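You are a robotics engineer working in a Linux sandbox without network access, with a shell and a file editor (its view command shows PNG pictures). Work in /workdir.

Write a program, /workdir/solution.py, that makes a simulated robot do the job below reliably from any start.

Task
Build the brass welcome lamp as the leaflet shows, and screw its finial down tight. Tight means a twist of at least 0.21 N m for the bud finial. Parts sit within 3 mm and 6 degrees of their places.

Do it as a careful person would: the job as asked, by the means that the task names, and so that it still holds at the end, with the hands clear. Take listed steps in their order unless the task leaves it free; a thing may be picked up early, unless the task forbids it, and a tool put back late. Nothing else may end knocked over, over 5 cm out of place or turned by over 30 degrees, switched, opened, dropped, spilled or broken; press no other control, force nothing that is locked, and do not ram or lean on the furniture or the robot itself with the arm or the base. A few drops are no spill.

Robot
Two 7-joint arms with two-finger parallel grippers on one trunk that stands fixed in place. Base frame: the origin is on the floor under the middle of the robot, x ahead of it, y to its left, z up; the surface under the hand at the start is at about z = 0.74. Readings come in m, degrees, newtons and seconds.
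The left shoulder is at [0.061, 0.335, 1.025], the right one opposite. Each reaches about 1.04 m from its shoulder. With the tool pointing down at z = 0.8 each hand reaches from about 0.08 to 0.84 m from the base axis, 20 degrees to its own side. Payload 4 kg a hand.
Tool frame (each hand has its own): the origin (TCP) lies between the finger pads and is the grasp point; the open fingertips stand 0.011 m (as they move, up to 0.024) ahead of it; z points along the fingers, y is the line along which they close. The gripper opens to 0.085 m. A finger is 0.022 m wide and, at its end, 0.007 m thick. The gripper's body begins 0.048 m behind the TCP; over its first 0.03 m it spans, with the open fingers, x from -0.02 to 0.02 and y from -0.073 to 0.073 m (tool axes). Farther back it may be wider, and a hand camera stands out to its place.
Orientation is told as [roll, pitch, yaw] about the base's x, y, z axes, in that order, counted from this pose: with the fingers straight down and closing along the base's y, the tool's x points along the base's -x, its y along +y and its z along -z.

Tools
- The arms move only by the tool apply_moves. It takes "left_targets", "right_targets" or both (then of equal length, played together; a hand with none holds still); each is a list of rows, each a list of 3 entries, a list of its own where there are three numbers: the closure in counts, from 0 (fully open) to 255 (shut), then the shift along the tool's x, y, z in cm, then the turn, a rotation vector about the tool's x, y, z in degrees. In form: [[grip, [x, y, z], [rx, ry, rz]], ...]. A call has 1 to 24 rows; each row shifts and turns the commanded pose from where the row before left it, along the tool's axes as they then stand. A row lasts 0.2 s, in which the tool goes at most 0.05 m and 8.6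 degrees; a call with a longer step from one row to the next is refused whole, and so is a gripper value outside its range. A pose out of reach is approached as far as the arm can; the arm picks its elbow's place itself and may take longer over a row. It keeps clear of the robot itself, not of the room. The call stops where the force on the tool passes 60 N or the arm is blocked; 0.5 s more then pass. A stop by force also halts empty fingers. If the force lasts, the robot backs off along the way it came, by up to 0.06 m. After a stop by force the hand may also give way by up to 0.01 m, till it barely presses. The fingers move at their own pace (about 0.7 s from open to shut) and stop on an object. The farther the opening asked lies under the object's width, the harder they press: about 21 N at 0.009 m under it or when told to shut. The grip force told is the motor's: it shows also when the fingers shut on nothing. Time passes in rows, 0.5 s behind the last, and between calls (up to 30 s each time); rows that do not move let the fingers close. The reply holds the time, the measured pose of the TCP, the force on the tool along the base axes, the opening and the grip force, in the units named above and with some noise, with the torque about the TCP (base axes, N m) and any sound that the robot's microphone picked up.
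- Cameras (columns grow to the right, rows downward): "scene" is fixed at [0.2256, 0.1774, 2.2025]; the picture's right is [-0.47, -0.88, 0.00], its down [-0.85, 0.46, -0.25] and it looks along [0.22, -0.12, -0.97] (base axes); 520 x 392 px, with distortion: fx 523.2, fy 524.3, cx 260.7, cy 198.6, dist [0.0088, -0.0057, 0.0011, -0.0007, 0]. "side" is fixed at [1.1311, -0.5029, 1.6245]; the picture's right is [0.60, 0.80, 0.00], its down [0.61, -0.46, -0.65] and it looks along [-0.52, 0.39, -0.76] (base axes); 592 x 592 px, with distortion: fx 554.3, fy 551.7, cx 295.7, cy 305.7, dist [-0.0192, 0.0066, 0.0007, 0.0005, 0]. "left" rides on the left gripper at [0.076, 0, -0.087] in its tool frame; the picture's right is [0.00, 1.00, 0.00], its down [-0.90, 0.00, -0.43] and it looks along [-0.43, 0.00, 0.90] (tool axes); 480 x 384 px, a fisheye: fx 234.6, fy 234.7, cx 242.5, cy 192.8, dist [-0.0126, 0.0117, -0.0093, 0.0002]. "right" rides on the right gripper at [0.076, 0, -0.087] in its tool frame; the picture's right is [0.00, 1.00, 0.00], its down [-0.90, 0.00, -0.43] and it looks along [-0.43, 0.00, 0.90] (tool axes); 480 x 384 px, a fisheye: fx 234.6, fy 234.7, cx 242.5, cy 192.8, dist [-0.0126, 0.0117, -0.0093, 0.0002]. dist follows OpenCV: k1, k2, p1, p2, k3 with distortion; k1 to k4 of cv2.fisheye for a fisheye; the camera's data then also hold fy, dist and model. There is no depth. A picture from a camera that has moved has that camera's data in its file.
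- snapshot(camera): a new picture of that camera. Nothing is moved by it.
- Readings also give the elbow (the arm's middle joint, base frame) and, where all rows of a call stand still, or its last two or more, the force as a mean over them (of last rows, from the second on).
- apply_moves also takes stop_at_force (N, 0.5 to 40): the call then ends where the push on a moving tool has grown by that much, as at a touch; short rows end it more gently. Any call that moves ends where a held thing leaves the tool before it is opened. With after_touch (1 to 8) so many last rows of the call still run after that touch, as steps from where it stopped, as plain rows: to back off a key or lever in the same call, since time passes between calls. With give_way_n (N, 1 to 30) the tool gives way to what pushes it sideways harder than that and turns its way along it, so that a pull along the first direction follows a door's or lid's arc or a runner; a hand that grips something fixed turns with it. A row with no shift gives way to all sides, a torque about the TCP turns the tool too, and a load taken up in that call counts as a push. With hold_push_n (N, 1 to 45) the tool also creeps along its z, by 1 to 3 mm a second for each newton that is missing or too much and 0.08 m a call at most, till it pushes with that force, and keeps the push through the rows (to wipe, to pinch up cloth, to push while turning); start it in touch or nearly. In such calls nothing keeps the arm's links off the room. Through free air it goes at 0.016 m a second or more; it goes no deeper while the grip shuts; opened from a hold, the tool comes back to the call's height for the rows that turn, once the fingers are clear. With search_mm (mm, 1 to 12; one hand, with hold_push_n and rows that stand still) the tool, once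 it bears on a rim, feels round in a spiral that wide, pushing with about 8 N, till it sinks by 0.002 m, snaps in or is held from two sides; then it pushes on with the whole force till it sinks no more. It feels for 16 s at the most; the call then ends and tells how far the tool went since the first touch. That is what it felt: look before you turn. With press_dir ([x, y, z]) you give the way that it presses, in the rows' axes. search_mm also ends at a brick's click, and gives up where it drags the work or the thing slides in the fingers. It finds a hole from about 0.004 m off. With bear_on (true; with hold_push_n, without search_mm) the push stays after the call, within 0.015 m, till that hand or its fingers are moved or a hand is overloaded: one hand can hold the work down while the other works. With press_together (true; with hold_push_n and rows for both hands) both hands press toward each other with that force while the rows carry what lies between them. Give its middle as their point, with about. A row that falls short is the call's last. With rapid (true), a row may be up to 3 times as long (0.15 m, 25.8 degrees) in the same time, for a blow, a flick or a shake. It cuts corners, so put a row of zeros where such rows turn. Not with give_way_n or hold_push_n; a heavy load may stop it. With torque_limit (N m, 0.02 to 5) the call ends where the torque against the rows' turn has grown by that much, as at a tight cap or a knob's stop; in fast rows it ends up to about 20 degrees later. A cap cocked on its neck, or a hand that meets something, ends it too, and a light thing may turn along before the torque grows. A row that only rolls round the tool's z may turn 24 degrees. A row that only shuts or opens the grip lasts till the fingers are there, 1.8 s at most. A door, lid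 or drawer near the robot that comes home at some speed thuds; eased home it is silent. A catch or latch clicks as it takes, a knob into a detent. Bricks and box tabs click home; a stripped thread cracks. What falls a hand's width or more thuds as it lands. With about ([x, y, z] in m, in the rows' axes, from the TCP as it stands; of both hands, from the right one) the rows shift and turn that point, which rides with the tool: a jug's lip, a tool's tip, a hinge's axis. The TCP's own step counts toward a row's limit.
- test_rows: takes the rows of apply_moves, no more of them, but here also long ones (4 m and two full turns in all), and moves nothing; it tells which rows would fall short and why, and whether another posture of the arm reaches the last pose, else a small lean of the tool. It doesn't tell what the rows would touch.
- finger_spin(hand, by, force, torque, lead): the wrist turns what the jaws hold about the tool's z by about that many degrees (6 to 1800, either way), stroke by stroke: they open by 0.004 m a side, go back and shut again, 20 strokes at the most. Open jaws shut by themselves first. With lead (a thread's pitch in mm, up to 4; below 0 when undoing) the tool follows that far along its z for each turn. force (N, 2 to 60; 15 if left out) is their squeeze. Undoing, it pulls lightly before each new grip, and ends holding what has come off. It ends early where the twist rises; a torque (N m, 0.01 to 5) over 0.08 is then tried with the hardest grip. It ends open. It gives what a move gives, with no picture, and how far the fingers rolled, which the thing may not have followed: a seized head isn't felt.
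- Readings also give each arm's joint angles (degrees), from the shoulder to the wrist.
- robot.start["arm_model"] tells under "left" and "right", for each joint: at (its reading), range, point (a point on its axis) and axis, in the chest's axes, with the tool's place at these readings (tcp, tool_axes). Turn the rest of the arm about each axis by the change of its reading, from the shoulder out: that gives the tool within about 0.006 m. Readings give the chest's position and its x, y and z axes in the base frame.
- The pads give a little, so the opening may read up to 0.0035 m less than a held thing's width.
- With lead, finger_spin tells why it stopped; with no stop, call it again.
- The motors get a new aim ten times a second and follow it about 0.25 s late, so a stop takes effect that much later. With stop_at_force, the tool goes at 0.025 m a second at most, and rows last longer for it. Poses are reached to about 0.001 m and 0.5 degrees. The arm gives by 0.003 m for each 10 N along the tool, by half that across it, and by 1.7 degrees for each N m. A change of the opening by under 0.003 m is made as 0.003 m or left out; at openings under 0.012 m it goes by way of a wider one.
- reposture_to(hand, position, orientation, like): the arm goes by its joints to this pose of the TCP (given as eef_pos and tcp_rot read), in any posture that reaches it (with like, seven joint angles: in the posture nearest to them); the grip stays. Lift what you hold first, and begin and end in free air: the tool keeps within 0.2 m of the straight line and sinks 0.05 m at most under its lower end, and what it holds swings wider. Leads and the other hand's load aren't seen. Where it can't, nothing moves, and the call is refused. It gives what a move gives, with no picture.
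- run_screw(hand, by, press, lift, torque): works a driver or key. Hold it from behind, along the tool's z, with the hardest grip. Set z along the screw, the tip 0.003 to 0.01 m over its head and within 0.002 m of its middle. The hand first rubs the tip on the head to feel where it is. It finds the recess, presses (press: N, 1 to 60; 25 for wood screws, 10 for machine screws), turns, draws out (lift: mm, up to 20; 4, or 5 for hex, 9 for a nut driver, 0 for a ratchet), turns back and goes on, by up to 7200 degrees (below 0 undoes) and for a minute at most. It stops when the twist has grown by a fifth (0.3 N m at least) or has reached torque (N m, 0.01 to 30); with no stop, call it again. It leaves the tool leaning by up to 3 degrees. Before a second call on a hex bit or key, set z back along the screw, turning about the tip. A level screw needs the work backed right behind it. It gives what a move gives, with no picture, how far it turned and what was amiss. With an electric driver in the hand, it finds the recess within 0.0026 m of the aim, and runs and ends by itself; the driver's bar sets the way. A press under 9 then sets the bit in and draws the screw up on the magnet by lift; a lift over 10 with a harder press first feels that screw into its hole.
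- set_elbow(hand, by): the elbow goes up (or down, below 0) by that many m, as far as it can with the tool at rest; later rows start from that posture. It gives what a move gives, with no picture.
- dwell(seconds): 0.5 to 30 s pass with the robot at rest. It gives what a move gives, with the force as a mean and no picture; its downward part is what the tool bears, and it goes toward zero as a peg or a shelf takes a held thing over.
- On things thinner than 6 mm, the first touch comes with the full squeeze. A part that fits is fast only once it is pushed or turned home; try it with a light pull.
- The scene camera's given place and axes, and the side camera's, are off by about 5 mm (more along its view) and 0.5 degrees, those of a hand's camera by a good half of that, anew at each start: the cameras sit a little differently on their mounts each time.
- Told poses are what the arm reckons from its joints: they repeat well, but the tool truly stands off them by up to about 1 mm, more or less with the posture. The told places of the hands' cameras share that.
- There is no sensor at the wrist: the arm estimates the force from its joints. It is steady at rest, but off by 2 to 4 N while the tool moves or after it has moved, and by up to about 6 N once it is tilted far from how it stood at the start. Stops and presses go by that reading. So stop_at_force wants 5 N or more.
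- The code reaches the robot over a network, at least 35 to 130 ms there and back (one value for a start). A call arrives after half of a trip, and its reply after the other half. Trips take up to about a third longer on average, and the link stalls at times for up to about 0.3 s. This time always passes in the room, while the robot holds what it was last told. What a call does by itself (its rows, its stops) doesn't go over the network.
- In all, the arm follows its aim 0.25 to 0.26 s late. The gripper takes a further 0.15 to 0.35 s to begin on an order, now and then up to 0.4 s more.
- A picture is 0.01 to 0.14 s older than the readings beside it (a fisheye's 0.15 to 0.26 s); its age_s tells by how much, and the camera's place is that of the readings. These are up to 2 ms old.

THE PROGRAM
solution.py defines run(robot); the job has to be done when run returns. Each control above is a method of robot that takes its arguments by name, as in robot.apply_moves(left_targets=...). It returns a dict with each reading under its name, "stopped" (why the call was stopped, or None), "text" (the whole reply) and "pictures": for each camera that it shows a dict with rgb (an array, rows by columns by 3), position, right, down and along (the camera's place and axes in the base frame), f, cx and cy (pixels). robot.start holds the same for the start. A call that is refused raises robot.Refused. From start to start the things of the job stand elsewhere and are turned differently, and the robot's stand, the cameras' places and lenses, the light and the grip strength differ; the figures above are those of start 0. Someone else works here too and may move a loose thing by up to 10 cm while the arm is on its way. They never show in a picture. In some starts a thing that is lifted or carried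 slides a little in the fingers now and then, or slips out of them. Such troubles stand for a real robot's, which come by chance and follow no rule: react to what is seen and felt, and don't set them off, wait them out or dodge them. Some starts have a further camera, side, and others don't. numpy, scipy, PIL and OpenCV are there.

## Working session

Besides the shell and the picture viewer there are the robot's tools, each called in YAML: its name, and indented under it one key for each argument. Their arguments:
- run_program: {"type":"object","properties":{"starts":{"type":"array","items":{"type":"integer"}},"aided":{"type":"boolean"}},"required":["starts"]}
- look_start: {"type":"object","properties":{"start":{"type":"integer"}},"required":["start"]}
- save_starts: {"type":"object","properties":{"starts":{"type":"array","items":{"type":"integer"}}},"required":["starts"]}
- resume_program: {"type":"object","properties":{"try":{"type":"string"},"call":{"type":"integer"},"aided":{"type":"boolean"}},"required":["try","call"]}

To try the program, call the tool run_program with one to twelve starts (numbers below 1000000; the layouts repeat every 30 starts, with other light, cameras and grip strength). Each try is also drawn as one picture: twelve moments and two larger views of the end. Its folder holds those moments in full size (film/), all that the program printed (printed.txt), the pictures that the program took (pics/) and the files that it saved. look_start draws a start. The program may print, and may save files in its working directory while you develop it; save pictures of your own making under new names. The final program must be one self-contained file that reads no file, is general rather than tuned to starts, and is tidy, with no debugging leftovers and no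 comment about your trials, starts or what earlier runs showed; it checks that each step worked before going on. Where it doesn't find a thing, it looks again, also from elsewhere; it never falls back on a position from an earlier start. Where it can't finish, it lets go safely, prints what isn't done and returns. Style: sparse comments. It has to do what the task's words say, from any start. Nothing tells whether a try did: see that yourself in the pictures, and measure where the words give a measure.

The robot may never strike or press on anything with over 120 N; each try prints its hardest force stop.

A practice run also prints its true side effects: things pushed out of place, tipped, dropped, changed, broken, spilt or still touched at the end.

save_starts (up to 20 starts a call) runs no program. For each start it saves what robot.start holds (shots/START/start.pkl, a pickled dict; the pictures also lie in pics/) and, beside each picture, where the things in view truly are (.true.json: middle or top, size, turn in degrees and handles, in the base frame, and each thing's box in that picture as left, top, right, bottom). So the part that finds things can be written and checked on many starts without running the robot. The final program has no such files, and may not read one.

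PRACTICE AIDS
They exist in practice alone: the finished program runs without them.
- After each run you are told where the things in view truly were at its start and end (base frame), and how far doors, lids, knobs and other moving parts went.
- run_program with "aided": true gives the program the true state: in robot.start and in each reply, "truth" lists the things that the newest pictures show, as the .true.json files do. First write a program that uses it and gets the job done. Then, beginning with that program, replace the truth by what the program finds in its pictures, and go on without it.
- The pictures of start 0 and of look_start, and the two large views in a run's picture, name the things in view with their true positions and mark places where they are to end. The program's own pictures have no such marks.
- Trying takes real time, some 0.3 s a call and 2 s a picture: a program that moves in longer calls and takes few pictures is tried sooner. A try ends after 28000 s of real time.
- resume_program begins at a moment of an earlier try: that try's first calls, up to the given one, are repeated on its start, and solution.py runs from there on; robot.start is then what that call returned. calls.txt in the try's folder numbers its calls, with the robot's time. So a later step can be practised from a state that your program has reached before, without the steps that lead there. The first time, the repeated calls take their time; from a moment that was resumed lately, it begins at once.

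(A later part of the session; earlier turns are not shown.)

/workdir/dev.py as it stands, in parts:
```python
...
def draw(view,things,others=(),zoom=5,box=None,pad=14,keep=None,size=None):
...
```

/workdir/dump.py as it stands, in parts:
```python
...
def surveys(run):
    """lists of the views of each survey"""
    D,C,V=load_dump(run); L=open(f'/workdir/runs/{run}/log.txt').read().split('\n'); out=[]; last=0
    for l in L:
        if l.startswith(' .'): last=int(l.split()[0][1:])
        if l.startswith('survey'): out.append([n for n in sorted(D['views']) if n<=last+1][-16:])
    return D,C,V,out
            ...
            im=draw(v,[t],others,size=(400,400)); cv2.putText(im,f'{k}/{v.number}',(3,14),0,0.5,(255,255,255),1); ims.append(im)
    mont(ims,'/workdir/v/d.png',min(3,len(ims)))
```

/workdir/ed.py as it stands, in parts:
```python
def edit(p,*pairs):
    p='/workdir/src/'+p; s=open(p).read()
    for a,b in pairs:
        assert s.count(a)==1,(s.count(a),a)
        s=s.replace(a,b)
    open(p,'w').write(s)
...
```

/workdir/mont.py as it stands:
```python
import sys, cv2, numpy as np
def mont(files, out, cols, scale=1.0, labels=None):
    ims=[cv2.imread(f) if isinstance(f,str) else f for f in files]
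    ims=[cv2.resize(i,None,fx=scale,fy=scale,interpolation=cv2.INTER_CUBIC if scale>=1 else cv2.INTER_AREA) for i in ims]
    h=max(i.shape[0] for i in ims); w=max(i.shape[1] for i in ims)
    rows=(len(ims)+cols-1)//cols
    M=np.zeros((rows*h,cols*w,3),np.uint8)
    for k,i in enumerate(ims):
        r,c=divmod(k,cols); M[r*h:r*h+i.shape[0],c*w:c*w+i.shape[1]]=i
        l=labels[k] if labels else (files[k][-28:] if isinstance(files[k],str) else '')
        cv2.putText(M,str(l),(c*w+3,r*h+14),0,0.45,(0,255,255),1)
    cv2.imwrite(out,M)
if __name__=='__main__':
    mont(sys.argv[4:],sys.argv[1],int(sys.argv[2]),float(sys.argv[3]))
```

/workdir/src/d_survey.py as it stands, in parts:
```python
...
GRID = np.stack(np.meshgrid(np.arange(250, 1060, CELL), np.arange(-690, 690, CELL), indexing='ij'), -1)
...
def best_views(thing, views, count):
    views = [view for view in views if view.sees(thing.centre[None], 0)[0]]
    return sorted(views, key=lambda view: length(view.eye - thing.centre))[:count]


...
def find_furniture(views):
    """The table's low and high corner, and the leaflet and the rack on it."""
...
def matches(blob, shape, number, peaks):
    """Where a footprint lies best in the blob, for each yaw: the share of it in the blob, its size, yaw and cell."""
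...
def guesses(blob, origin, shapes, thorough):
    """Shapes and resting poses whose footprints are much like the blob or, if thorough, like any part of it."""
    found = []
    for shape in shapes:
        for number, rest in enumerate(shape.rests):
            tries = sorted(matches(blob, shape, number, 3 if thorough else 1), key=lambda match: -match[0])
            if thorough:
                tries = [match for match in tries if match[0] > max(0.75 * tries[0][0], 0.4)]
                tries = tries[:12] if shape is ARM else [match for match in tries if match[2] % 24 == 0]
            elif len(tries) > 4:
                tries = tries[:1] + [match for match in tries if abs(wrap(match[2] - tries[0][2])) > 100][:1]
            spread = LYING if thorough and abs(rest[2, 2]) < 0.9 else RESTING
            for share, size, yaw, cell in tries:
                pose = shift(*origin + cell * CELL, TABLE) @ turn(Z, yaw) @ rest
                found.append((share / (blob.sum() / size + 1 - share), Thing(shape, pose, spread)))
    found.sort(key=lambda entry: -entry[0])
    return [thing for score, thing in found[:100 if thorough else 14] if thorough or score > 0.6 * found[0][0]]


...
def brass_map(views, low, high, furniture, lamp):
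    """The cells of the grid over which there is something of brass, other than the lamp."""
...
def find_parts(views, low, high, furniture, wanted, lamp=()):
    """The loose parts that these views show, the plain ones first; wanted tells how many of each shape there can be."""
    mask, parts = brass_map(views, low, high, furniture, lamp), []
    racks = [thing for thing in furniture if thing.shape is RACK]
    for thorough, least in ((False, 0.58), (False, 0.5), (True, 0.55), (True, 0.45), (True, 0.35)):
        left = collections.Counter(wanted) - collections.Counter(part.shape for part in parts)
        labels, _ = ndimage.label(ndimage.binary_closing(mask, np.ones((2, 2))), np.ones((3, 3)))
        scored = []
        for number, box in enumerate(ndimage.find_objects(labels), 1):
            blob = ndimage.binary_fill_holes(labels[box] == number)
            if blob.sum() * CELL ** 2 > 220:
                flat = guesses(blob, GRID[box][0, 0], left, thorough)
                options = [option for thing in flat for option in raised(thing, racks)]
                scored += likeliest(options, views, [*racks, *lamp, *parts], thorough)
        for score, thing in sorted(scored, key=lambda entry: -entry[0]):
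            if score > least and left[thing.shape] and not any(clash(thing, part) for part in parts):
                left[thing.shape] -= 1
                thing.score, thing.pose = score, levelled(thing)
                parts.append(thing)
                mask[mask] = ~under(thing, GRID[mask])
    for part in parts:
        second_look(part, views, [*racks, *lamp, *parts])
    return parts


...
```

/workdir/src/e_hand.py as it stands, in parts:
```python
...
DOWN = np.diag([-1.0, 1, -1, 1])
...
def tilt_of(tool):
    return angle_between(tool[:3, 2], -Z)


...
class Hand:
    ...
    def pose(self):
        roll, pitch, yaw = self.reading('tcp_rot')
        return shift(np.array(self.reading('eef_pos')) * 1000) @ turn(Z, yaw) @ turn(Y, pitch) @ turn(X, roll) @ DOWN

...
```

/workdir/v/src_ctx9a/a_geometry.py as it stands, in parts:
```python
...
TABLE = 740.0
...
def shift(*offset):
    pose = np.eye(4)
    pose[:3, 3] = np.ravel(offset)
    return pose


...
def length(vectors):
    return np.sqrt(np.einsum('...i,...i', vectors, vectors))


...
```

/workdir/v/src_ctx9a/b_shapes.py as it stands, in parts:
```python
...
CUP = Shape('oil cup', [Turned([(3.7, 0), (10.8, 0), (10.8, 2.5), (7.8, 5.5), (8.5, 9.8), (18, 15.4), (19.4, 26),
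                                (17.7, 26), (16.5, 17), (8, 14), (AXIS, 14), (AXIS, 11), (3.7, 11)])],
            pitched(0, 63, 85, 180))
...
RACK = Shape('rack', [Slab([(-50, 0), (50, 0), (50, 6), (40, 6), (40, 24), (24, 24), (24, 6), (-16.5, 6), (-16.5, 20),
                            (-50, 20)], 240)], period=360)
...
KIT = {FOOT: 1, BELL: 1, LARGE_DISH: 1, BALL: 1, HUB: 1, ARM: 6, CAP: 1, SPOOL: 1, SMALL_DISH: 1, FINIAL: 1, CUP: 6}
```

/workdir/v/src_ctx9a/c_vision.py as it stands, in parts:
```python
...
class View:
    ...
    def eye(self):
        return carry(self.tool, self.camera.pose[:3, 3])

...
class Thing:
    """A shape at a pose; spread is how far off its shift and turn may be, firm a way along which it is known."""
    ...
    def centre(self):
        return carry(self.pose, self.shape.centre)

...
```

```bash
cd /workdir; for s in 2 5; do echo; grep -E -B6 '^TEST drag ' runs/037_start$s/log.txt | grep -E 'TEST|stop_at|appl [1-4] ' | cut -c1-110;  grep -E '^(DRAG|TEST dragged)' runs/037_start$s/log.txt; done
```

```text
 .63 r appl 20 {'stop_at_force': 6} t131 [ 437.9 -471.8  779.7] F [ 0.8 -1.3  0. ] w0.0 M [0.18, 0.05, -0.1]  
 .64 r appl 15 {'stop_at_force': 6} t134 [ 438.3 -471.8  778.2] F [ 1.  -1.7  1.2] w0.0 M [0.13, -0.02, -0.13]
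 .65 r appl 3  t135 [ 438.3 -471.8  778.2] F [-0.3 -1.5  7.1] w0.0 M [0.14, 0.02, -0.12]   
 .66 r appl 13 {'stop_at_force': 25} t138 [ 437.8 -521.3  775.2] F [-0.2  0.6 -1.2] w0.0 M [-0.09, 0.11, 0.12]
TEST drag arm True
 .128 l appl 21 {'stop_at_force': 6} t252 [443.9  23.  798.4] F [-1.6  0.6  1.7] w0.0 M [-0.18, -0.21, 0.04] q
 .129 l appl 15 {'stop_at_force': 6} t255 [444.3  23.2 787.9] F [-0.9  0.8  1.2] w0.0 M [-0.16, -0.18, 0.1] q 
 .130 l appl 3  t256 [444.5  23.2 785.9] F [-1.7 -0.3  0.8] w0.0 M [0.02, -0.29, 0.1] q [-28  44 -17  96  17  
 .131 l appl 13 {'stop_at_force': 25} t260 [494.3  23.3 785.9] F [-2.1  1.1  1.2] w0.0 M [-0.46, -0.28, -0.05]
TEST drag finial True
 .189 r appl 21 {'stop_at_force': 6} t368 [ 442.5 -462.5  778. ] F [ 0.6 -0.2 -1. ] w0.0 M [0.03, 0.03, 0.07] 
 .190 r appl 15 {'stop_at_force': 6} t370 [ 442.4 -462.5  777.1] F [ 0.7 -1.   1. ] w0.0 M [0.0, 0.01, -0.01] 
 .191 r appl 3  t371 [ 442.3 -462.5  777. ] F [-0.2 -0.8  4.3] w0.0 M [-0.01, 0.05, -0.04]   
 .192 r appl 13 {'stop_at_force': 25} t374 [ 442.1 -511.3  776.3] F [0.2 0.7 2.6] w0.0 M [-0.08, 0.28, -0.13] 
TEST drag arm True
 .252 r appl 21 {'stop_at_force': 6} t485 [ 800.4 -350.   808. ] F [-1.6 -0.7  1.6] w0.0 M [-0.15, -0.08, -0.1
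 .253 r appl 13 {'stop_at_force': 6} t489 [ 800.2 -349.6  800.2] F [-1.7 -0.9  0.6] w0.0 M [0.05, 0.03, -0.18]
 .254 r appl 3  t490 [ 800.3 -350.2  798. ] F [-0.4 -1.1  0.3] w0.0 M [-0.03, 0.14, -0.08]   
 .255 r appl 13 {'stop_at_force': 25} t493 [ 757.3 -374.3  798.3] F [-0.6  1.4 -0.5] w0.0 M [-0.26, 0.02, -0.2
TEST drag finial True
 .315 r appl 20 {'stop_at_force': 6} t599 [ 389.8 -287.2  791.7] F [-0.2  0.2 -0.6] w0.0 M [0.02, 0.1, -0.07] 
 .316 r appl 14 {'stop_at_force': 6} t601 [ 390.5 -288.4  790.3] F [-0.1  0.5  0.8] w0.0 M [-0.1, 0.01, 0.05] 
 .317 r appl 3  t602 [ 391.  -287.4  790.1] F [0.7 0.9 5.3] w0.0 M [-0.07, 0.01, 0.0]   
 .318 r appl 13 {'stop_at_force': 25} t606 [ 425.1 -252.4  787.6] F [-0.1  2.2 -0.1] w0.0 M [-0.23, -0.01, 0.0
TEST drag arm True
DRAG arm [ 434.4 -464.7  748. ] right [ -0. -50.   0.] 20
TEST dragged [0.7 1.2 0.1]
DRAG finial [443.5  23.7 756. ] left [50.  0.  0.] 0
TEST dragged [-82.8  52.1   0. ]
DRAG arm [ 435.  -463.9  748. ] right [ -0. -50.   0.] 40
TEST dragged [  0.5 -41.9   0.1]
DRAG finial [ 808.9 -343.1  757. ] right [-43.3 -25.    0. ] 40
TEST dragged [-447.9  419.2   -1. ]
DRAG arm [ 382.6 -280.1  751.4] right [35.4 35.4  0. ] 40
TEST dragged [12.9 10.1 -3.4]

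 .63 r appl 20 {'stop_at_force': 6} t124 [ 539.  -264.   778.4] F [ 2.  -0.3  2.2] w0.0 M [-0.06, 0.31, -0.12]
 .64 r appl 14 {'stop_at_force': 6} t127 [ 539.  -263.3  775.9] F [ 0.  -1.   2.4] w0.0 M [-0.03, 0.04, -0.09]
 .65 r appl 3  t128 [ 539.1 -263.3  775.8] F [-0.9 -1.2  5.8] w0.0 M [-0.02, 0.11, -0.1]   
 .66 r appl 13 {'stop_at_force': 25} t131 [ 551.7 -311.7  774.1] F [-0.4  0.6  3.5] w0.0 M [-0.17, 0.07, -0.18
TEST drag arm True
 .126 r appl 20 {'stop_at_force': 6} t239 [ 421.1 -129.3  798.7] F [-0.3  0.8  1.7] w0.0 M [-0.25, -0.17, 0.02
 .127 r appl 15 {'stop_at_force': 6} t242 [ 421.2 -129.2  795.8] F [-0.6  1.   2.6] w0.0 M [-0.27, -0.18, 0.04
 .128 r appl 3  t243 [ 421.3 -129.2  795.7] F [-0.1  1.8  6.3] w0.0 M [-0.27, -0.19, 0.04]   
 .129 r appl 13 {'stop_at_force': 25} t246 [ 468.5 -116.5  792.8] F [-2.  -0.5  1.4] w0.0 M [-0.15, -0.39, -0.
TEST drag finial True
 .189 r appl 20 {'stop_at_force': 6} t353 [ 555.7 -314.3  777.4] F [0.1 0.  0.8] w0.0 M [-0.08, 0.0, 0.29]   
 .190 r appl 14 {'stop_at_force': 6} t356 [ 555.3 -313.7  775.4] F [-1.8 -1.3  2.5] w0.0 M [-0.03, -0.16, 0.02
 .191 r appl 3  t357 [ 555.4 -313.6  775.3] F [-2.6 -1.3  5.8] w0.0 M [0.0, -0.15, 0.02]   
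 .192 r appl 13 {'stop_at_force': 25} t360 [ 521.5 -280.3  775. ] F [ 3.6 -3.8  2.4] w0.0 M [0.49, 0.13, 0.25]
TEST drag arm True
 .252 r appl 21 {'stop_at_force': 6} t467 [ 434.9 -137.2  796.2] F [-0.6 -0.4  2. ] w0.0 M [-0.28, -0.26, 0.15
 .253 r appl 13 {'stop_at_force': 6} t469 [ 435.3 -136.9  795. ] F [-1.6  0.8  3.6] w0.0 M [-0.39, -0.41, 0.11
 .254 r appl 3  t470 [ 435.4 -136.9  794.9] F [-0.4  1.   5.9] w0.0 M [-0.4, -0.09, 0.29]   
 .255 r appl 13 {'stop_at_force': 25} t474 [410.  -93.8 792. ] F [ 0.1 -1.6 -0.5] w0.0 M [0.18, -0.18, 0.11]  
TEST drag finial True
 .315 r appl 21 {'stop_at_force': 6} t583 [ 361.9 -451.3  791.7] F [ 0.2 -1.3  2.9] w0.0 M [0.06, -0.35, -0.12
 .316 r appl 14 {'stop_at_force': 6} t585 [ 362.4 -451.   790.1] F [ 0.6 -0.8  1.9] w0.0 M [0.0, -0.25, -0.18]
 .317 r appl 3  t586 [ 362.6 -450.7  789.6] F [ 0.9 -1.2  5.7] w0.0 M [-0.04, -0.27, -0.15]   
 .318 r appl 13 {'stop_at_force': 25} t589 [ 404.5 -475.8  787.6] F [-2.1  0.5  0.4] w0.0 M [-0.35, -0.29, 0.2
TEST drag arm True
DRAG arm [ 537.  -269.4  748.1] right [ 12.9 -48.3   0. ] 0
TEST dragged [ 11.8 -40.5  -0.1]
DRAG finial [ 418.  -128.1  756.1] right [48.3 12.9  0. ] 20
TEST dragged [ 9.5 -0.4 -0. ]
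DRAG arm [ 549.3 -309.5  748. ] right [-35.4  35.4   0. ] 40
TEST dragged [-32.3  32.4   2.3]
DRAG finial [ 427.5 -128.6  756. ] right [-25.   43.3   0. ] 40
TEST dragged [-6.9  7.4 -1.6]
DRAG arm [ 352.7 -456.   751.5] right [ 43.3 -25.    0. ] 40
TEST dragged [ 12.2 -10.7  -3.6]
```

```bash
cd /workdir; grep '^survey' runs/037_start2/log.txt | python3 -c "
import sys,re
for l in sys.stdin:
    items=re.findall(r\"\('([a-z ]+)', (-?\d+), (-?\d+), (\d+), ([\d.]+), (\d+)\)\",l)
    print(len(items),[i for i in items if i[0]=='finial' or (abs(int(i[1])-805)<20 and abs(int(i[2])+340)<20) or (abs(int(i[1])-361)<25 and abs(int(i[2])-76)<25)], sum(i[0]=='oil cup' for i in items), l[l.index('[array([ 3'):][:60] if '[array([ 3' in l else '')
"; grep 'SECOND LOOK' runs/037_start2/log.txt | grep -E 'finial|\[ ?36|\[ ?80'; sed -n 1,94p src/d_survey.py
```

```text
21 [('oil cup', '802', '-341', '753', '1.09', '0'), ('finial', '444', '24', '756', '0.79', '90')] 6 [array([ 3.7, -2.6, -3.5, -0.1,  0. , -0.1]), array([ 1.2,  
21 [('oil cup', '802', '-341', '753', '1.08', '0'), ('finial', '444', '24', '756', '0.78', '90')] 6 [array([ 3.7, -2.6, -3.5, -0.1,  0. , -0.1]), array([ 1.2,  
21 [('oil cup', '802', '-341', '753', '1.07', '0'), ('finial', '361', '76', '756', '0.78', '90')] 6 [array([ 3.7, -2.6, -3.5, -0.1,  0. , -0.1]), array([ 1.2,  
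21 [('finial', '809', '-343', '757', '0.67', '135'), ('oil cup', '350', '81', '756', '0.5', '65')] 6 [array([ 3.7, -2.6, -3.5, -0.1,  0. , -0.1]), array([ 1.2,  
21 [('oil cup', '802', '-341', '753', '1.1', '0'), ('finial', '361', '76', '756', '0.78', '90')] 6 [array([ 3.7, -2.6, -3.5, -0.1,  0. , -0.1]), array([ 1.2,  
21 [('oil cup', '802', '-341', '753', '1.09', '0'), ('finial', '361', '76', '756', '0.81', '90')] 6 [array([ 3.7, -2.6, -3.5, -0.1,  0. , -0.1]), array([ 1.2,  
SECOND LOOK oil cup [ 801.4 -341.   752.8] 0.71 0.71 0 0
SECOND LOOK finial [443.6  24.1 756.1] 0.63 0.64 90 88
SECOND LOOK finial [443.6  23.7 755.9] 0.68 0.68 90 90
SECOND LOOK finial [443.5  23.7 756. ] 0.64 0.66 90 91
SECOND LOOK finial [360.8  75.8 756. ] 0.68 0.69 90 93
SECOND LOOK finial [ 815.5 -341.2  756.1] 0.60 0.69 90 135
SECOND LOOK finial [361.   76.1 756. ] 0.70 0.70 90 89
SECOND LOOK finial [361.  76. 756.] 0.70 0.70 90 92

# ---------------------------------------------------------------- calibrating a hand's camera

MOUNT_SPREAD = np.array([4, 4, 4, 0.3, 0.3, 0.3])


def finger_view(views):
    """One view in the tool frame that shows the open fingers, dark and grey, against the mean of all backgrounds."""
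    view = views[0].in_tool_frame()
    ground = np.mean([each.maps[..., 0] * (1 + 8 * each.colours[1]) for each in views], 0)
    view.maps, view.fingers = np.dstack([ground / -60] * 3).astype(np.float32), None
    return view


def calibrate(views, things, reaches):
    """Adjusts the cameras' places on the hands and the things' poses together."""
    cameras = list(dict.fromkeys(view.camera for view in views))
    fingers = Thing(FINGERS, np.eye(4), np.full(6, 0.01))
    finger_views = [finger_view([view for view in views if view.camera is camera]) for camera in cameras]
    things = [*things, fingers]
    bodies = things + cameras
    column = {body: 6 * k + np.arange(6) for k, body in enumerate(bodies)}
    priors = [thing.pose for thing in things] + [camera.told for camera in cameras]
    centres = [thing.shape.centre for thing in things] + [np.zeros(3)] * len(cameras)
    stiffness = block_diag(*(thing.stiffness for thing in things), *[np.diag(MOUNT_SPREAD ** -2.0)] * len(cameras))
    for reach in reaches:
        parts = [Edges(thing, view, things[:-1]) for thing in things[:-1] for view in best_views(thing, views, 7)]
        parts += [Edges(fingers, view, creases=False, keep=lambda p: p[:, 2] > -22) for view in finger_views]
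        blocks = []
        for part in parts:
            part.measure(reach, part.thing is fingers)
            axes, back = part.view.tool[:3, :3], -part.slopes(part.view.eye)
            slope = np.hstack([part.slopes(part.thing.centre), back[:, :3] @ axes, back[:, 3:] @ axes])
            blocks.append((part, slope, np.r_[column[part.thing], column[part.view.camera]]))
        pull = np.concatenate([step_between(body.pose, prior, centre)
                               for body, prior, centre in zip(bodies, priors, centres)])
        step = np.zeros(len(pull))
        for scale in np.array([2.0, 1.3, 0.9, 0.7]) * reach:
            matrix, vector = stiffness.copy(), stiffness @ pull
            for part, slope, index in blocks:
                weight = part.robust_weight(part.offset - slope @ step[index], max(scale, 1.0))
                matrix[np.ix_(index, index)] += (slope.T * weight) @ slope
                vector[index] += (slope.T * weight) @ part.offset
            step = np.linalg.solve(matrix, vector)
        for body, centre in zip(bodies, centres):
            body.pose = nudged(body.pose, step[column[body]], carry(body.pose, centre))


# ---------------------------------------------------------------- finding the things on the table

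CELL = 3.0
GRID = np.stack(np.meshgrid(np.arange(250, 1060, CELL), np.arange(-690, 690, CELL), indexing='ij'), -1)
LEVELS = TABLE + np.arange(3, 48, 4)


def best_views(thing, views, count):
    views = [view for view in views if view.sees(thing.centre[None], 0)[0]]
    return sorted(views, key=lambda view: length(view.eye - thing.centre))[:count]


def is_table(view):
    hue, red = view.colours
    return (red > 0.035) & (hue < 0.03)


def is_paper(view):
    return (view.colours[1] < 0.02) & (view.maps[..., 0] > 70)


def is_wood(view):
    hue, red = view.colours
    return (red > 0.06) & (hue > 0.03) & (hue < 0.095)


def is_brass(view):
    return ndimage.binary_fill_holes(view.colours[0] > 0.09)


def votes(views, columns, levels, tests, blockers=()):
    """How many views see each column, and how many of them pass each test at each level."""
    seen, passed = np.zeros(len(columns)), np.zeros((len(tests), len(columns), len(levels)))
    for view in views:
        index = np.flatnonzero(length(columns - view.eye[:2]) < 1.25 * (view.eye[2] - TABLE))
        for level in {levels[0], levels[-1]}:
            index = index[view.sees(np.insert(columns[index], 2, level, 1), 3.0)]
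        for blocker in blockers:
            points = np.insert(columns[index], 2, levels.mean(), 1)
            index = index[~blocker.pierced(points, unit(view.eye - points), -8.0)]
        points = np.stack([np.insert(columns[index], 2, level, 1) for level in levels], 1)
        u, v = np.clip(view.project(points) + 0.5, 0, view.camera.size - 1).astype(int).transpose(2, 0, 1)
        seen[index] += 1
        for count, test in zip(passed, tests):
            count[index] += test(view)[v, u]
    return seen, passed
```

```bash
cd /workdir; cat > t50.py <<'EOF'
from dump import *
import dev
dev.note=lambda *a:None
D,C,V,S=surveys('037_start2'); views=[V[n] for n in S[3]]
low,high,furn=find_furniture(views); mask=brass_map(views,low,high,furn,())
ims=[]
for at in ((802,-341),(361,76)):
    i,j=np.unravel_index(length(GRID-at).argmin(),GRID.shape[:2]); ims.append(cv2.resize(mask[i-15:i+15,j-15:j+15].astype(np.uint8)*255,(240,240),interpolation=0)[...,None].repeat(3,2))
    t=Thing(CUP,shift(*at,TABLE)); vs=best_views(t,views,4); print([round(length(v.eye-t.centre)) for v in vs],[round(length(v.eye[:2]-t.centre[:2])) for v in vs])
    ims+=[cv2.resize(draw(v,[t],[],size=(240,240)),(240,240)) for v in vs]
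mont(ims,'/workdir/v/d.png',5)
lk=dev.likeliest
def spy(options,views,others,thorough):
    r=lk(options,views,others,thorough)
    if options and min(length(options[0].centre[:2]-at) for at in ((802,-341),(361,76)))<30: print(thorough,options[0].centre,[(o.shape.name,round(tilt_of(o.pose@DOWN))) for o in options][:14],'->',[(round(s,2),t.shape.name,round(tilt_of(t.pose@DOWN))) for s,t in r][:5])
    return r
dev.likeliest=spy; find_parts.__globals__['likeliest']=spy
find_parts(views,low,high,furn,KIT)
EOF
python3 t50.py | cut -c1-500
```

```text
[434, 447, 498, 510] [207, 235, 323, 338]
[407, 407, 409, 458] [144, 141, 143, 252]
False [351.32  87.58 754.96] [('finial', 127), ('finial', 127), ('oil cup', 0), ('oil cup', 180), ('finial', 90), ('ball sleeve', 0), ('oil cup', 63), ('oil cup', 63), ('ball sleeve', 90), ('ball sleeve', 90), ('finial', 90), ('ball sleeve', 67), ('ball sleeve', 67), ('finial', 0)] -> [(np.float64(0.51), 'finial', 127), (np.float64(0.5), 'finial', 127), (np.float64(0.58), 'finial', 90), (np.float64(0.63), 'finial', 90)]
False [ 804.86 -340.98  760.07] [('ball sleeve', 67), ('ball sleeve', 67), ('ball sleeve', 90), ('ball sleeve', 90), ('finial', 127), ('finial', 127), ('bell sleeve', 107), ('bell sleeve', 107), ('hub', 90), ('bell sleeve', 12), ('bell sleeve', 12), ('hub', 90), ('finial', 90), ('finial', 90)] -> [(np.float64(0.6), 'finial', 127), (np.float64(0.54), 'finial', 127), (np.float64(0.64), 'finial', 90), (np.float64(0.67), 'finial', 90)]
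False [356.51  81.23 752.96] [('oil cup', 0), ('oil cup', 180), ('oil cup', 63), ('oil cup', 63), ('oil cup', 85), ('oil cup', 85)] -> [(np.float64(0.34), 'oil cup', 0), (np.float64(0.4), 'oil cup', 63), (np.float64(0.32), 'oil cup', 85)]
True [356.34  80.93 752.96] [('oil cup', 0), ('oil cup', 180), ('oil cup', 66), ('oil cup', 64), ('oil cup', 61), ('oil cup', 66), ('oil cup', 62), ('oil cup', 66), ('oil cup', 65), ('oil cup', 61), ('oil cup', 64), ('oil cup', 62), ('oil cup', 62), ('oil cup', 65)] -> [(np.float64(0.5), 'oil cup', 65), (np.float64(0.5), 'oil cup', 66), (np.float64(0.46), 'oil cup', 0), (np.float64(0.49), 'oil cup', 74), (np.float64(0.48), 'oil cup', 63)]
True [356.34  80.93 752.96] [('oil cup', 0), ('oil cup', 180), ('oil cup', 66), ('oil cup', 64), ('oil cup', 61), ('oil cup', 66), ('oil cup', 62), ('oil cup', 66), ('oil cup', 65), ('oil cup', 61), ('oil cup', 64), ('oil cup', 62), ('oil cup', 62), ('oil cup', 65)] -> [(np.float64(0.5), 'oil cup', 65), (np.float64(0.5), 'oil cup', 66), (np.float64(0.46), 'oil cup', 0), (np.float64(0.49), 'oil cup', 74), (np.float64(0.48), 'oil cup', 63)]
True [ 814.08 -339.47  756.27] [('finial', 90)] -> [(np.float64(0.6), 'finial', 90)]
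True [ 805.91 -340.88  764.16] [('finial', 0), ('finial', 101), ('finial', 99), ('finial', 96), ('finial', 92), ('finial', 86), ('finial', 84), ('finial', 85), ('finial', 89), ('finial', 92), ('finial', 91), ('finial', 87), ('finial', 87), ('finial', 85)] -> [(np.float64(0.64), 'finial', 101), (np.float64(0.63), 'finial', 100), (np.float64(0.61), 'finial', 99), (np.float64(0.67), 'finial', 129), (np.float64(0.69), 'finial', 135)]
True [350.14  81.18 756.03] [('oil cup', 66)] -> [(np.float64(0.49), 'oil cup', 66)]
True [356.44  80.84 752.98] [('oil cup', 0), ('oil cup', 66), ('oil cup', 65), ('oil cup', 62), ('oil cup', 59), ('oil cup', 64), ('oil cup', 61), ('oil cup', 60), ('oil cup', 68), ('oil cup', 67), ('oil cup', 69), ('oil cup', 66), ('oil cup', 63), ('oil cup', 62)] -> [(np.float64(0.5), 'oil cup', 65), (np.float64(0.5), 'oil cup', 66), (np.float64(0.45), 'oil cup', 0), (np.float64(0.49), 'oil cup', 74), (np.float64(0.48), 'oil cup', 76)]
```

View /workdir/v/d.png

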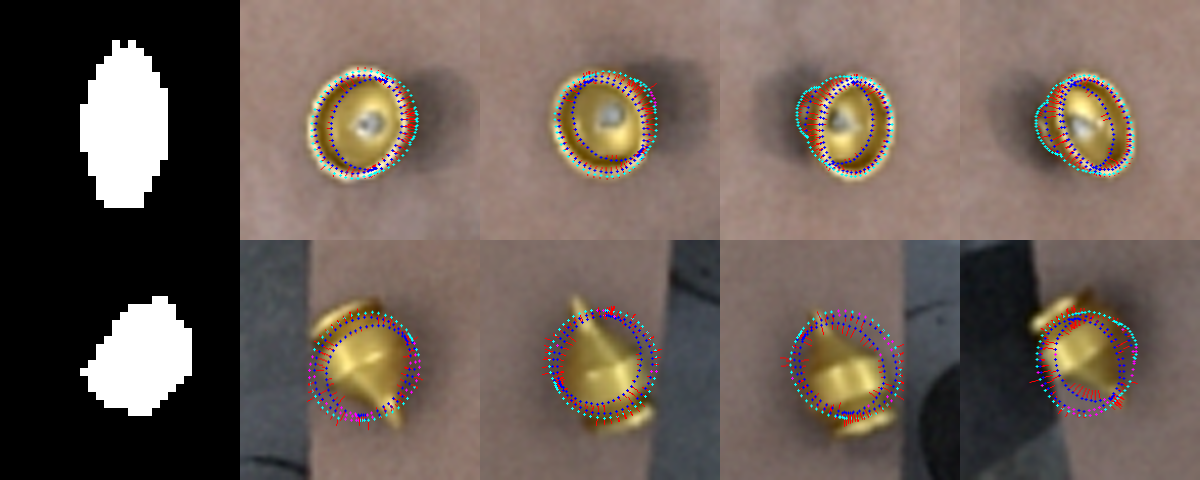

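```bash
cd /workdir; python3 - <<'EOF'
from ed import *
edit('d_survey.py',('''    return [thing for score, thing in found[:100 if thorough else 14] if thorough or score > 0.6 * found[0][0]]
''','''    if thorough:
        return [thing for _, thing in found[:100]]
    return [thing for rank, (score, thing) in enumerate(found)
            if score > 0.6 * found[0][0] and (rank < 14 or thing.pose[2, 2] > 0.99)]
'''))
EOF
python3 t50.py | cut -c1-700 | head -3; cat t42.py; cat t39.py
```

```text
[434, 447, 498, 510] [207, 235, 323, 338]
[407, 407, 409, 458] [144, 141, 143, 252]
False [351.32  87.58 754.96] [('finial', 127), ('finial', 127), ('oil cup', 0), ('oil cup', 180), ('finial', 90), ('ball sleeve', 0), ('oil cup', 63), ('oil cup', 63), ('ball sleeve', 90), ('ball sleeve', 90), ('finial', 90), ('ball sleeve', 67), ('ball sleeve', 67), ('finial', 0)] -> [(np.float64(0.51), 'finial', 127), (np.float64(0.5), 'finial', 127), (np.float64(0.58), 'finial', 90), (np.float64(0.63), 'finial', 90)]
from t39 import *
def go(run):
    out=[]
    for n,views,T,s in survey_states(run):
        t0=time.process_time()
        P=find_parts(views,*find_furniture(views),KIT); old=T['loose']+T['lamp']
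        for p in P:
            q=min(old,key=lambda o:length(o.centre-p.centre))
            if q.shape is not p.shape or length(q.centre-p.centre)>3 or abs(tilt_of(q.pose@DOWN)-tilt_of(p.pose@DOWN))>6: out.append((p.shape.name,p.centre.round(),round(tilt_of(p.pose@DOWN)),round(p.score,2),'was',q.shape.name,q.centre.round(),round(tilt_of(q.pose@DOWN))))
        return run,len(P),round(time.process_time()-t0),min((round(p.score,2),p.shape.name) for p in P),out
if __name__=='__main__':
    runs=[os.path.basename(r) for r in sorted(glob.glob('runs/03[23]_*'))]
    for r in mp.Pool(2).map(go,runs):
        print(*r[:-1])
        for o in r[-1]: print('    ',*o)
from dump import *
import multiprocessing as mp
def survey_states(run):
    D,C,V,S=surveys(run); st=pickle.load(open(f'/workdir/runs/{run}/states.pkl','rb'))
    for ns in S:
        later=[k for k in sorted(st) if k>=ns[-1]]
        if later:
            s=st[later[0]]; T={k:[Thing(SH[n],p,sp) for n,p,sp in v] for k,v in s['things'].items()}
            yield ns[-1],[V[n] for n in ns],T,s
def go(run):
    out=[]
    for n,views,T,s in survey_states(run):
        for p in T['loose']:
            t=Thing(p.shape,p.pose,p.spread); vs=best_views(t,views,6)
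            others=[o for o in T['loose']+T['lamp']+T['furniture'] if o is not p and length(o.centre-p.centre)<o.shape.radius+130]
            c=fit(t,vs,others,coarse=(5,3,2),fine=()); f=fit(t,vs,others)
            out.append((p.shape.name,f,c,run,n,p.centre.round(),round(tilt_of(p.pose@DOWN))))
    return out
if __name__=='__main__':
    runs=[os.path.basename(r) for r in sorted(glob.glob('runs/03[23]_*'))]
    R=sum(mp.Pool(3).map(go,runs),[])
    pickle.dump(R,open('v/t39.pkl','wb'))
    for name in SH:
        r=sorted([x for x in R if x[0]==name],key=lambda x:x[1])
        if r:
            print(name,len(r),'fine pct',np.percentile([x[1] for x in r],[0,5,25,50,100]))
            for x in r[:14]:
                if x[1]<0.5: print('    %.2f %.2f'%x[1:3],*x[3:])
```

```bash
cd /workdir; python3 t50.py | cut -c1-900 | sed -n 4,5p; cat > t51.py <<'EOF'
from dump import *
D,C,V,S=surveys('037_start2'); views=[V[n] for n in S[3]]
low,high,furn=find_furniture(views); mask=brass_map(views,low,high,furn,())
labels,_=ndimage.label(ndimage.binary_closing(mask,np.ones((2,2))),np.ones((3,3)))
for number,box in enumerate(ndimage.find_objects(labels),1):
    if length(GRID[box].mean((0,1))-(802,-341))<20:
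        blob=ndimage.binary_fill_holes(labels[box]==number)
        for s in KIT:
            for k in range(len(s.rests)):
                m=max(matches(blob,s,k,1),default=None,key=lambda m:m[0])
                if m: print(s.name,k,'share %.2f size %.2f score %.2f'%(m[0],blob.sum()/m[1],m[0]/(blob.sum()/m[1]+1-m[0])))
EOF
python3 t51.py
```

```text
False [ 804.86 -340.98  760.07] [('ball sleeve', 67), ('ball sleeve', 67), ('ball sleeve', 90), ('ball sleeve', 90), ('finial', 127), ('finial', 127), ('bell sleeve', 107), ('bell sleeve', 107), ('hub', 90), ('bell sleeve', 12), ('bell sleeve', 12), ('hub', 90), ('finial', 90), ('finial', 90)] -> [(np.float64(1.08), 'oil cup', 0)]
True [ 800.43 -341.05  752.94] [('oil cup', 0)] -> [(np.float64(0.72), 'oil cup', 0)]
bell sleeve 0 share 0.71 size 0.84 score 0.63
bell sleeve 1 share 0.73 size 0.86 score 0.64
bell sleeve 2 share 0.76 size 0.91 score 0.66
bell sleeve 3 share 0.71 size 0.84 score 0.63
ball sleeve 0 share 0.85 size 1.18 score 0.64
ball sleeve 1 share 0.85 size 0.99 score 0.74
ball sleeve 2 share 0.88 size 1.14 score 0.70
hub 1 share 0.72 size 0.85 score 0.64
arm 0 share 0.73 size 1.49 score 0.41
arm 1 share 0.65 size 1.22 score 0.41
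arm 2 share 0.65 size 1.22 score 0.41
hub cap 0 share 0.46 size 0.47 score 0.46
hub cap 1 share 0.95 size 1.68 score 0.55
hub cap 2 share 0.46 size 0.47 score 0.46
spool sleeve 0 share 0.97 size 1.98 score 0.49
spool sleeve 1 share 0.88 size 1.28 score 0.63
finial 0 share 0.95 size 1.68 score 0.55
finial 1 share 0.92 size 1.36 score 0.64
finial 2 share 0.92 size 1.26 score 0.69
oil cup 0 share 0.86 size 1.21 score 0.64
oil cup 1 share 0.88 size 1.31 score 0.61
oil cup 2 share 0.94 size 1.63 score 0.55
oil cup 3 share 0.86 size 1.21 score 0.64
```

```bash
cd /workdir; awk '/TEST bell sleeve lay/{n=70} n>0{n--; print}' runs/036_start5/log.txt | cut -c1-220 | grep -A22 FAILED | cut -c1-150; grep '^survey' runs/036_start5/log.txt | tail -1 | grep -o "('[bsr][a-z ]*'[^)]*)" ; ls runs/036_start5/film | tail -3
```

```text
TEST FAILED bell sleeve lay the place is not free
 .507 r appl 5  t768 [ 495.1 -328.1  851.8] F [-0.4 -0.5 -2.9] w27.5 M [0.09, 0.0, -0.21] q [  2  47 -16  80  20  82  10] [-7 47  0 79 10 79 19]  
 .508 r appl 1  t768 [ 495.  -328.2  851.3] F [-0.4 -0.6 -2.9] w27.5 M [0.1, 0.0, -0.22] q [  2  47 -16  80  20  82  10] [-7 47  0 79 10 79 19]  
fit 82 check_hold bell sleeve score 0.73 at [21.  -0.  42.2] moved [-0.2  0.1  0.1 -0.  -0.7  0. ] doubt [0.2, 0.28, 0.24]
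fit 83 check_hold bell sleeve score 0.65 at [22.1 -0.2 43.8] moved [ 0.9 -0.1  1.7  0.2  4.3 -0.2] doubt [0.47, 0.31, 0.82]
fit 84 check_hold bell sleeve score 0.74 at [20.8 -0.  42.3] moved [-0.2 -0.   0.1 -0.  -0.5  0. ] doubt [0.2, 0.28, 0.24]
 .510 r appl 6  t770 [ 497.8 -335.3  846.7] F [-1.   1.6 -1.3] w27.5 M [-0.31, -0.07, 0.05] q [ -8  50 -17  82  35  85  23] [-18  50   0  81  25  80  
 .511 r appl 1  t771 [ 497.7 -335.2  846.9] F [-0.9  1.5 -1.4] w27.5 M [-0.32, -0.07, 0.06] q [ -8  50 -17  82  35  85  22] [-18  50   0  81  25  80  
fit 85 check_hold bell sleeve score 0.80 at [20.8 -0.1 42.3] moved [-0.  -0.1  0.   0.  -0.1 -0. ] doubt [0.19, 0.27, 0.23]
fit 86 check_hold bell sleeve score 0.81 at [20.7 -0.1 42.4] moved [-0.1 -0.1  0.1  0.  -0.1 -0. ] doubt [0.39, 0.28, 0.65]
fit 87 check_hold bell sleeve score 0.81 at [20.8 -0.1 42.3] moved [ 0.  0.  0. -0.  0.  0.] doubt [0.19, 0.27, 0.23]
 .513 r appl 1  t772 [ 496.  -335.   846.2] F [ 0.1 -0.6 -1.1] w27.5 M [-0.14, -0.05, 0.04] q [ -8  50 -17  82  35  84  22] [-18  49   0  82  25  79  
 .514 r appl 12 {'stop_at_force': 8} t775 [ 496.3 -335.5  810.3] F [ 0.5  0.  -2. ] w27.5 M [-0.11, 0.11, 0.22] q [ -9  54 -16  82  36  81  21] [-18  
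 .515 r appl 5  t776 [ 495.3 -334.3  846.1] F [ 0.3  1.  -4. ] w27.5 M [-0.11, 0.11, -0.12] q [ -8  50 -17  83  34  84  22] [-18  49   0  82  25  79  
 .516 r appl 4  t778 [ 496.6 -335.3  878.7] F [ 0.7  0.9 -3.9] w27.5 M [-0.14, 0.1, 0.03] q [ -8  47 -17  81  34  88  25] [-18  47   0  81  25  83  33
 .517 r appl 24 {'stop_at_force': 6} t782 [ 497.1 -335.1  810.5] F [ 0.1 -0.6 -0.9] w27.5 M [-0.18, -0.03, 0.03] q [ -9  53 -16  83  35  80  21] [-18 
 .518 r appl 1  t783 [ 497.1 -335.1  810.6] F [-0.2 -1.   1.4] w43.2 M [-0.1, 0.01, 0.0] q [ -9  53 -16  83  35  80  21] [-18  53   0  82  25  76  29]
 .519 r appl 6  t785 [ 496.7 -335.5  878.3] F [ 0.8  0.6 -1.1] w43.2 M [-0.01, 0.26, 0.01] q [ -9  47 -16  81  33  87  25] [-18  47   0  81  25  83  3
 .520 r appl 11  t788 [ 379.4 -480.7 1110.2] F [ 3.3 -0.3  0.4] w43.2 M [0.14, 0.5, -0.14] q [-12   5 -16  89   2  86 -28] [-25   5   0  89   0  86 -2
 .521 r repo 0  t789 [ 379.7 -480.4 1110.1] F [2.1 1.  1.1] w43.2 M [-0.07, 0.3, -0.19]   
 .522 l appl 1  t790 [ 380.  480. 1110.] F [-0.2  1.2 -0.4] w85.2 M [-0.17, -0.01, -0.09]   
 .523 l appl 14  t794 [ 480.1  564.9 1044.2] F [ 0.7 -0.1 -0.4] w85.2 M [0.15, 0.07, -0.01]   
 .524 l appl 1  t794 [ 480.   564.8 1044.7] F [ 0.7  0.  -0.1] w85.2 M [0.15, 0.07, -0.03]   
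('small dish', 529, 378, 750, 0.84, 0)
('bell sleeve', 501, -327, 768, 0.72, 50)
('spool sleeve', 470, 288, 754, 0.61, 90)
('ball sleeve', 640, -389, 759, 0.6, 90)
('rack', array([ 439.3, -309.9])
09_587s.png
10_725s.png
11_886s.png
```

```bash
cd /workdir; grep '^survey' runs/036_start5/log.txt | grep -o "('rack'.*" | cut -c1-60; grep '^survey' runs/037_start5/log.txt | grep -o "('rack'.*" | cut -c1-60; cat > t52.py <<'EOF'
from dump import *
import dev
D,C,V,S=surveys('036_start5'); ims=[]
for ns in S:
    views=[V[n] for n in ns]; low,high,furn=find_furniture(views); print([(f.shape.name,f.pose[:2,3].round()) for f in furn])
    r=[f for f in furn if f.shape is RACK]
    if r: ims.append(cv2.resize(draw(best_views(r[0],views,1)[0],r,[],size=(400,400)),(400,400)))
mont(ims,'/workdir/v/d.png',4)
EOF
python3 t52.py
```

```text
('rack', array([ 372.5, -309.9]), 180)]
('rack', array([ 439.3, -309.9]), 0)]
('rack', array([ 372.3, -310. ]), -180)]
('rack', array([ 372.5, -309.9]), -180)]
('rack', array([ 439.3, -309.9]), 0)]
('rack', array([ 439.3, -310.2]), 0)]
('rack', array([ 439.2, -309.7]), 0)]
('rack', array([ 372.2, -310.1]), -180)]
('rack', array([ 433.6, -309. ]), 2)]
('rack', array([ 433.4, -308.7]), 2)]
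('rack', array([ 433.7, -309.1]), 2)]
[('leaflet', array([748., -90.])), ('rack', array([ 372., -310.]))]
[('leaflet', array([748., -90.])), ('rack', array([ 439., -310.]))]
[('leaflet', array([748., -90.])), ('rack', array([ 372., -310.]))]
[('leaflet', array([748., -90.])), ('rack', array([ 372., -310.]))]
[('leaflet', array([748., -90.])), ('rack', array([ 439., -310.]))]
```

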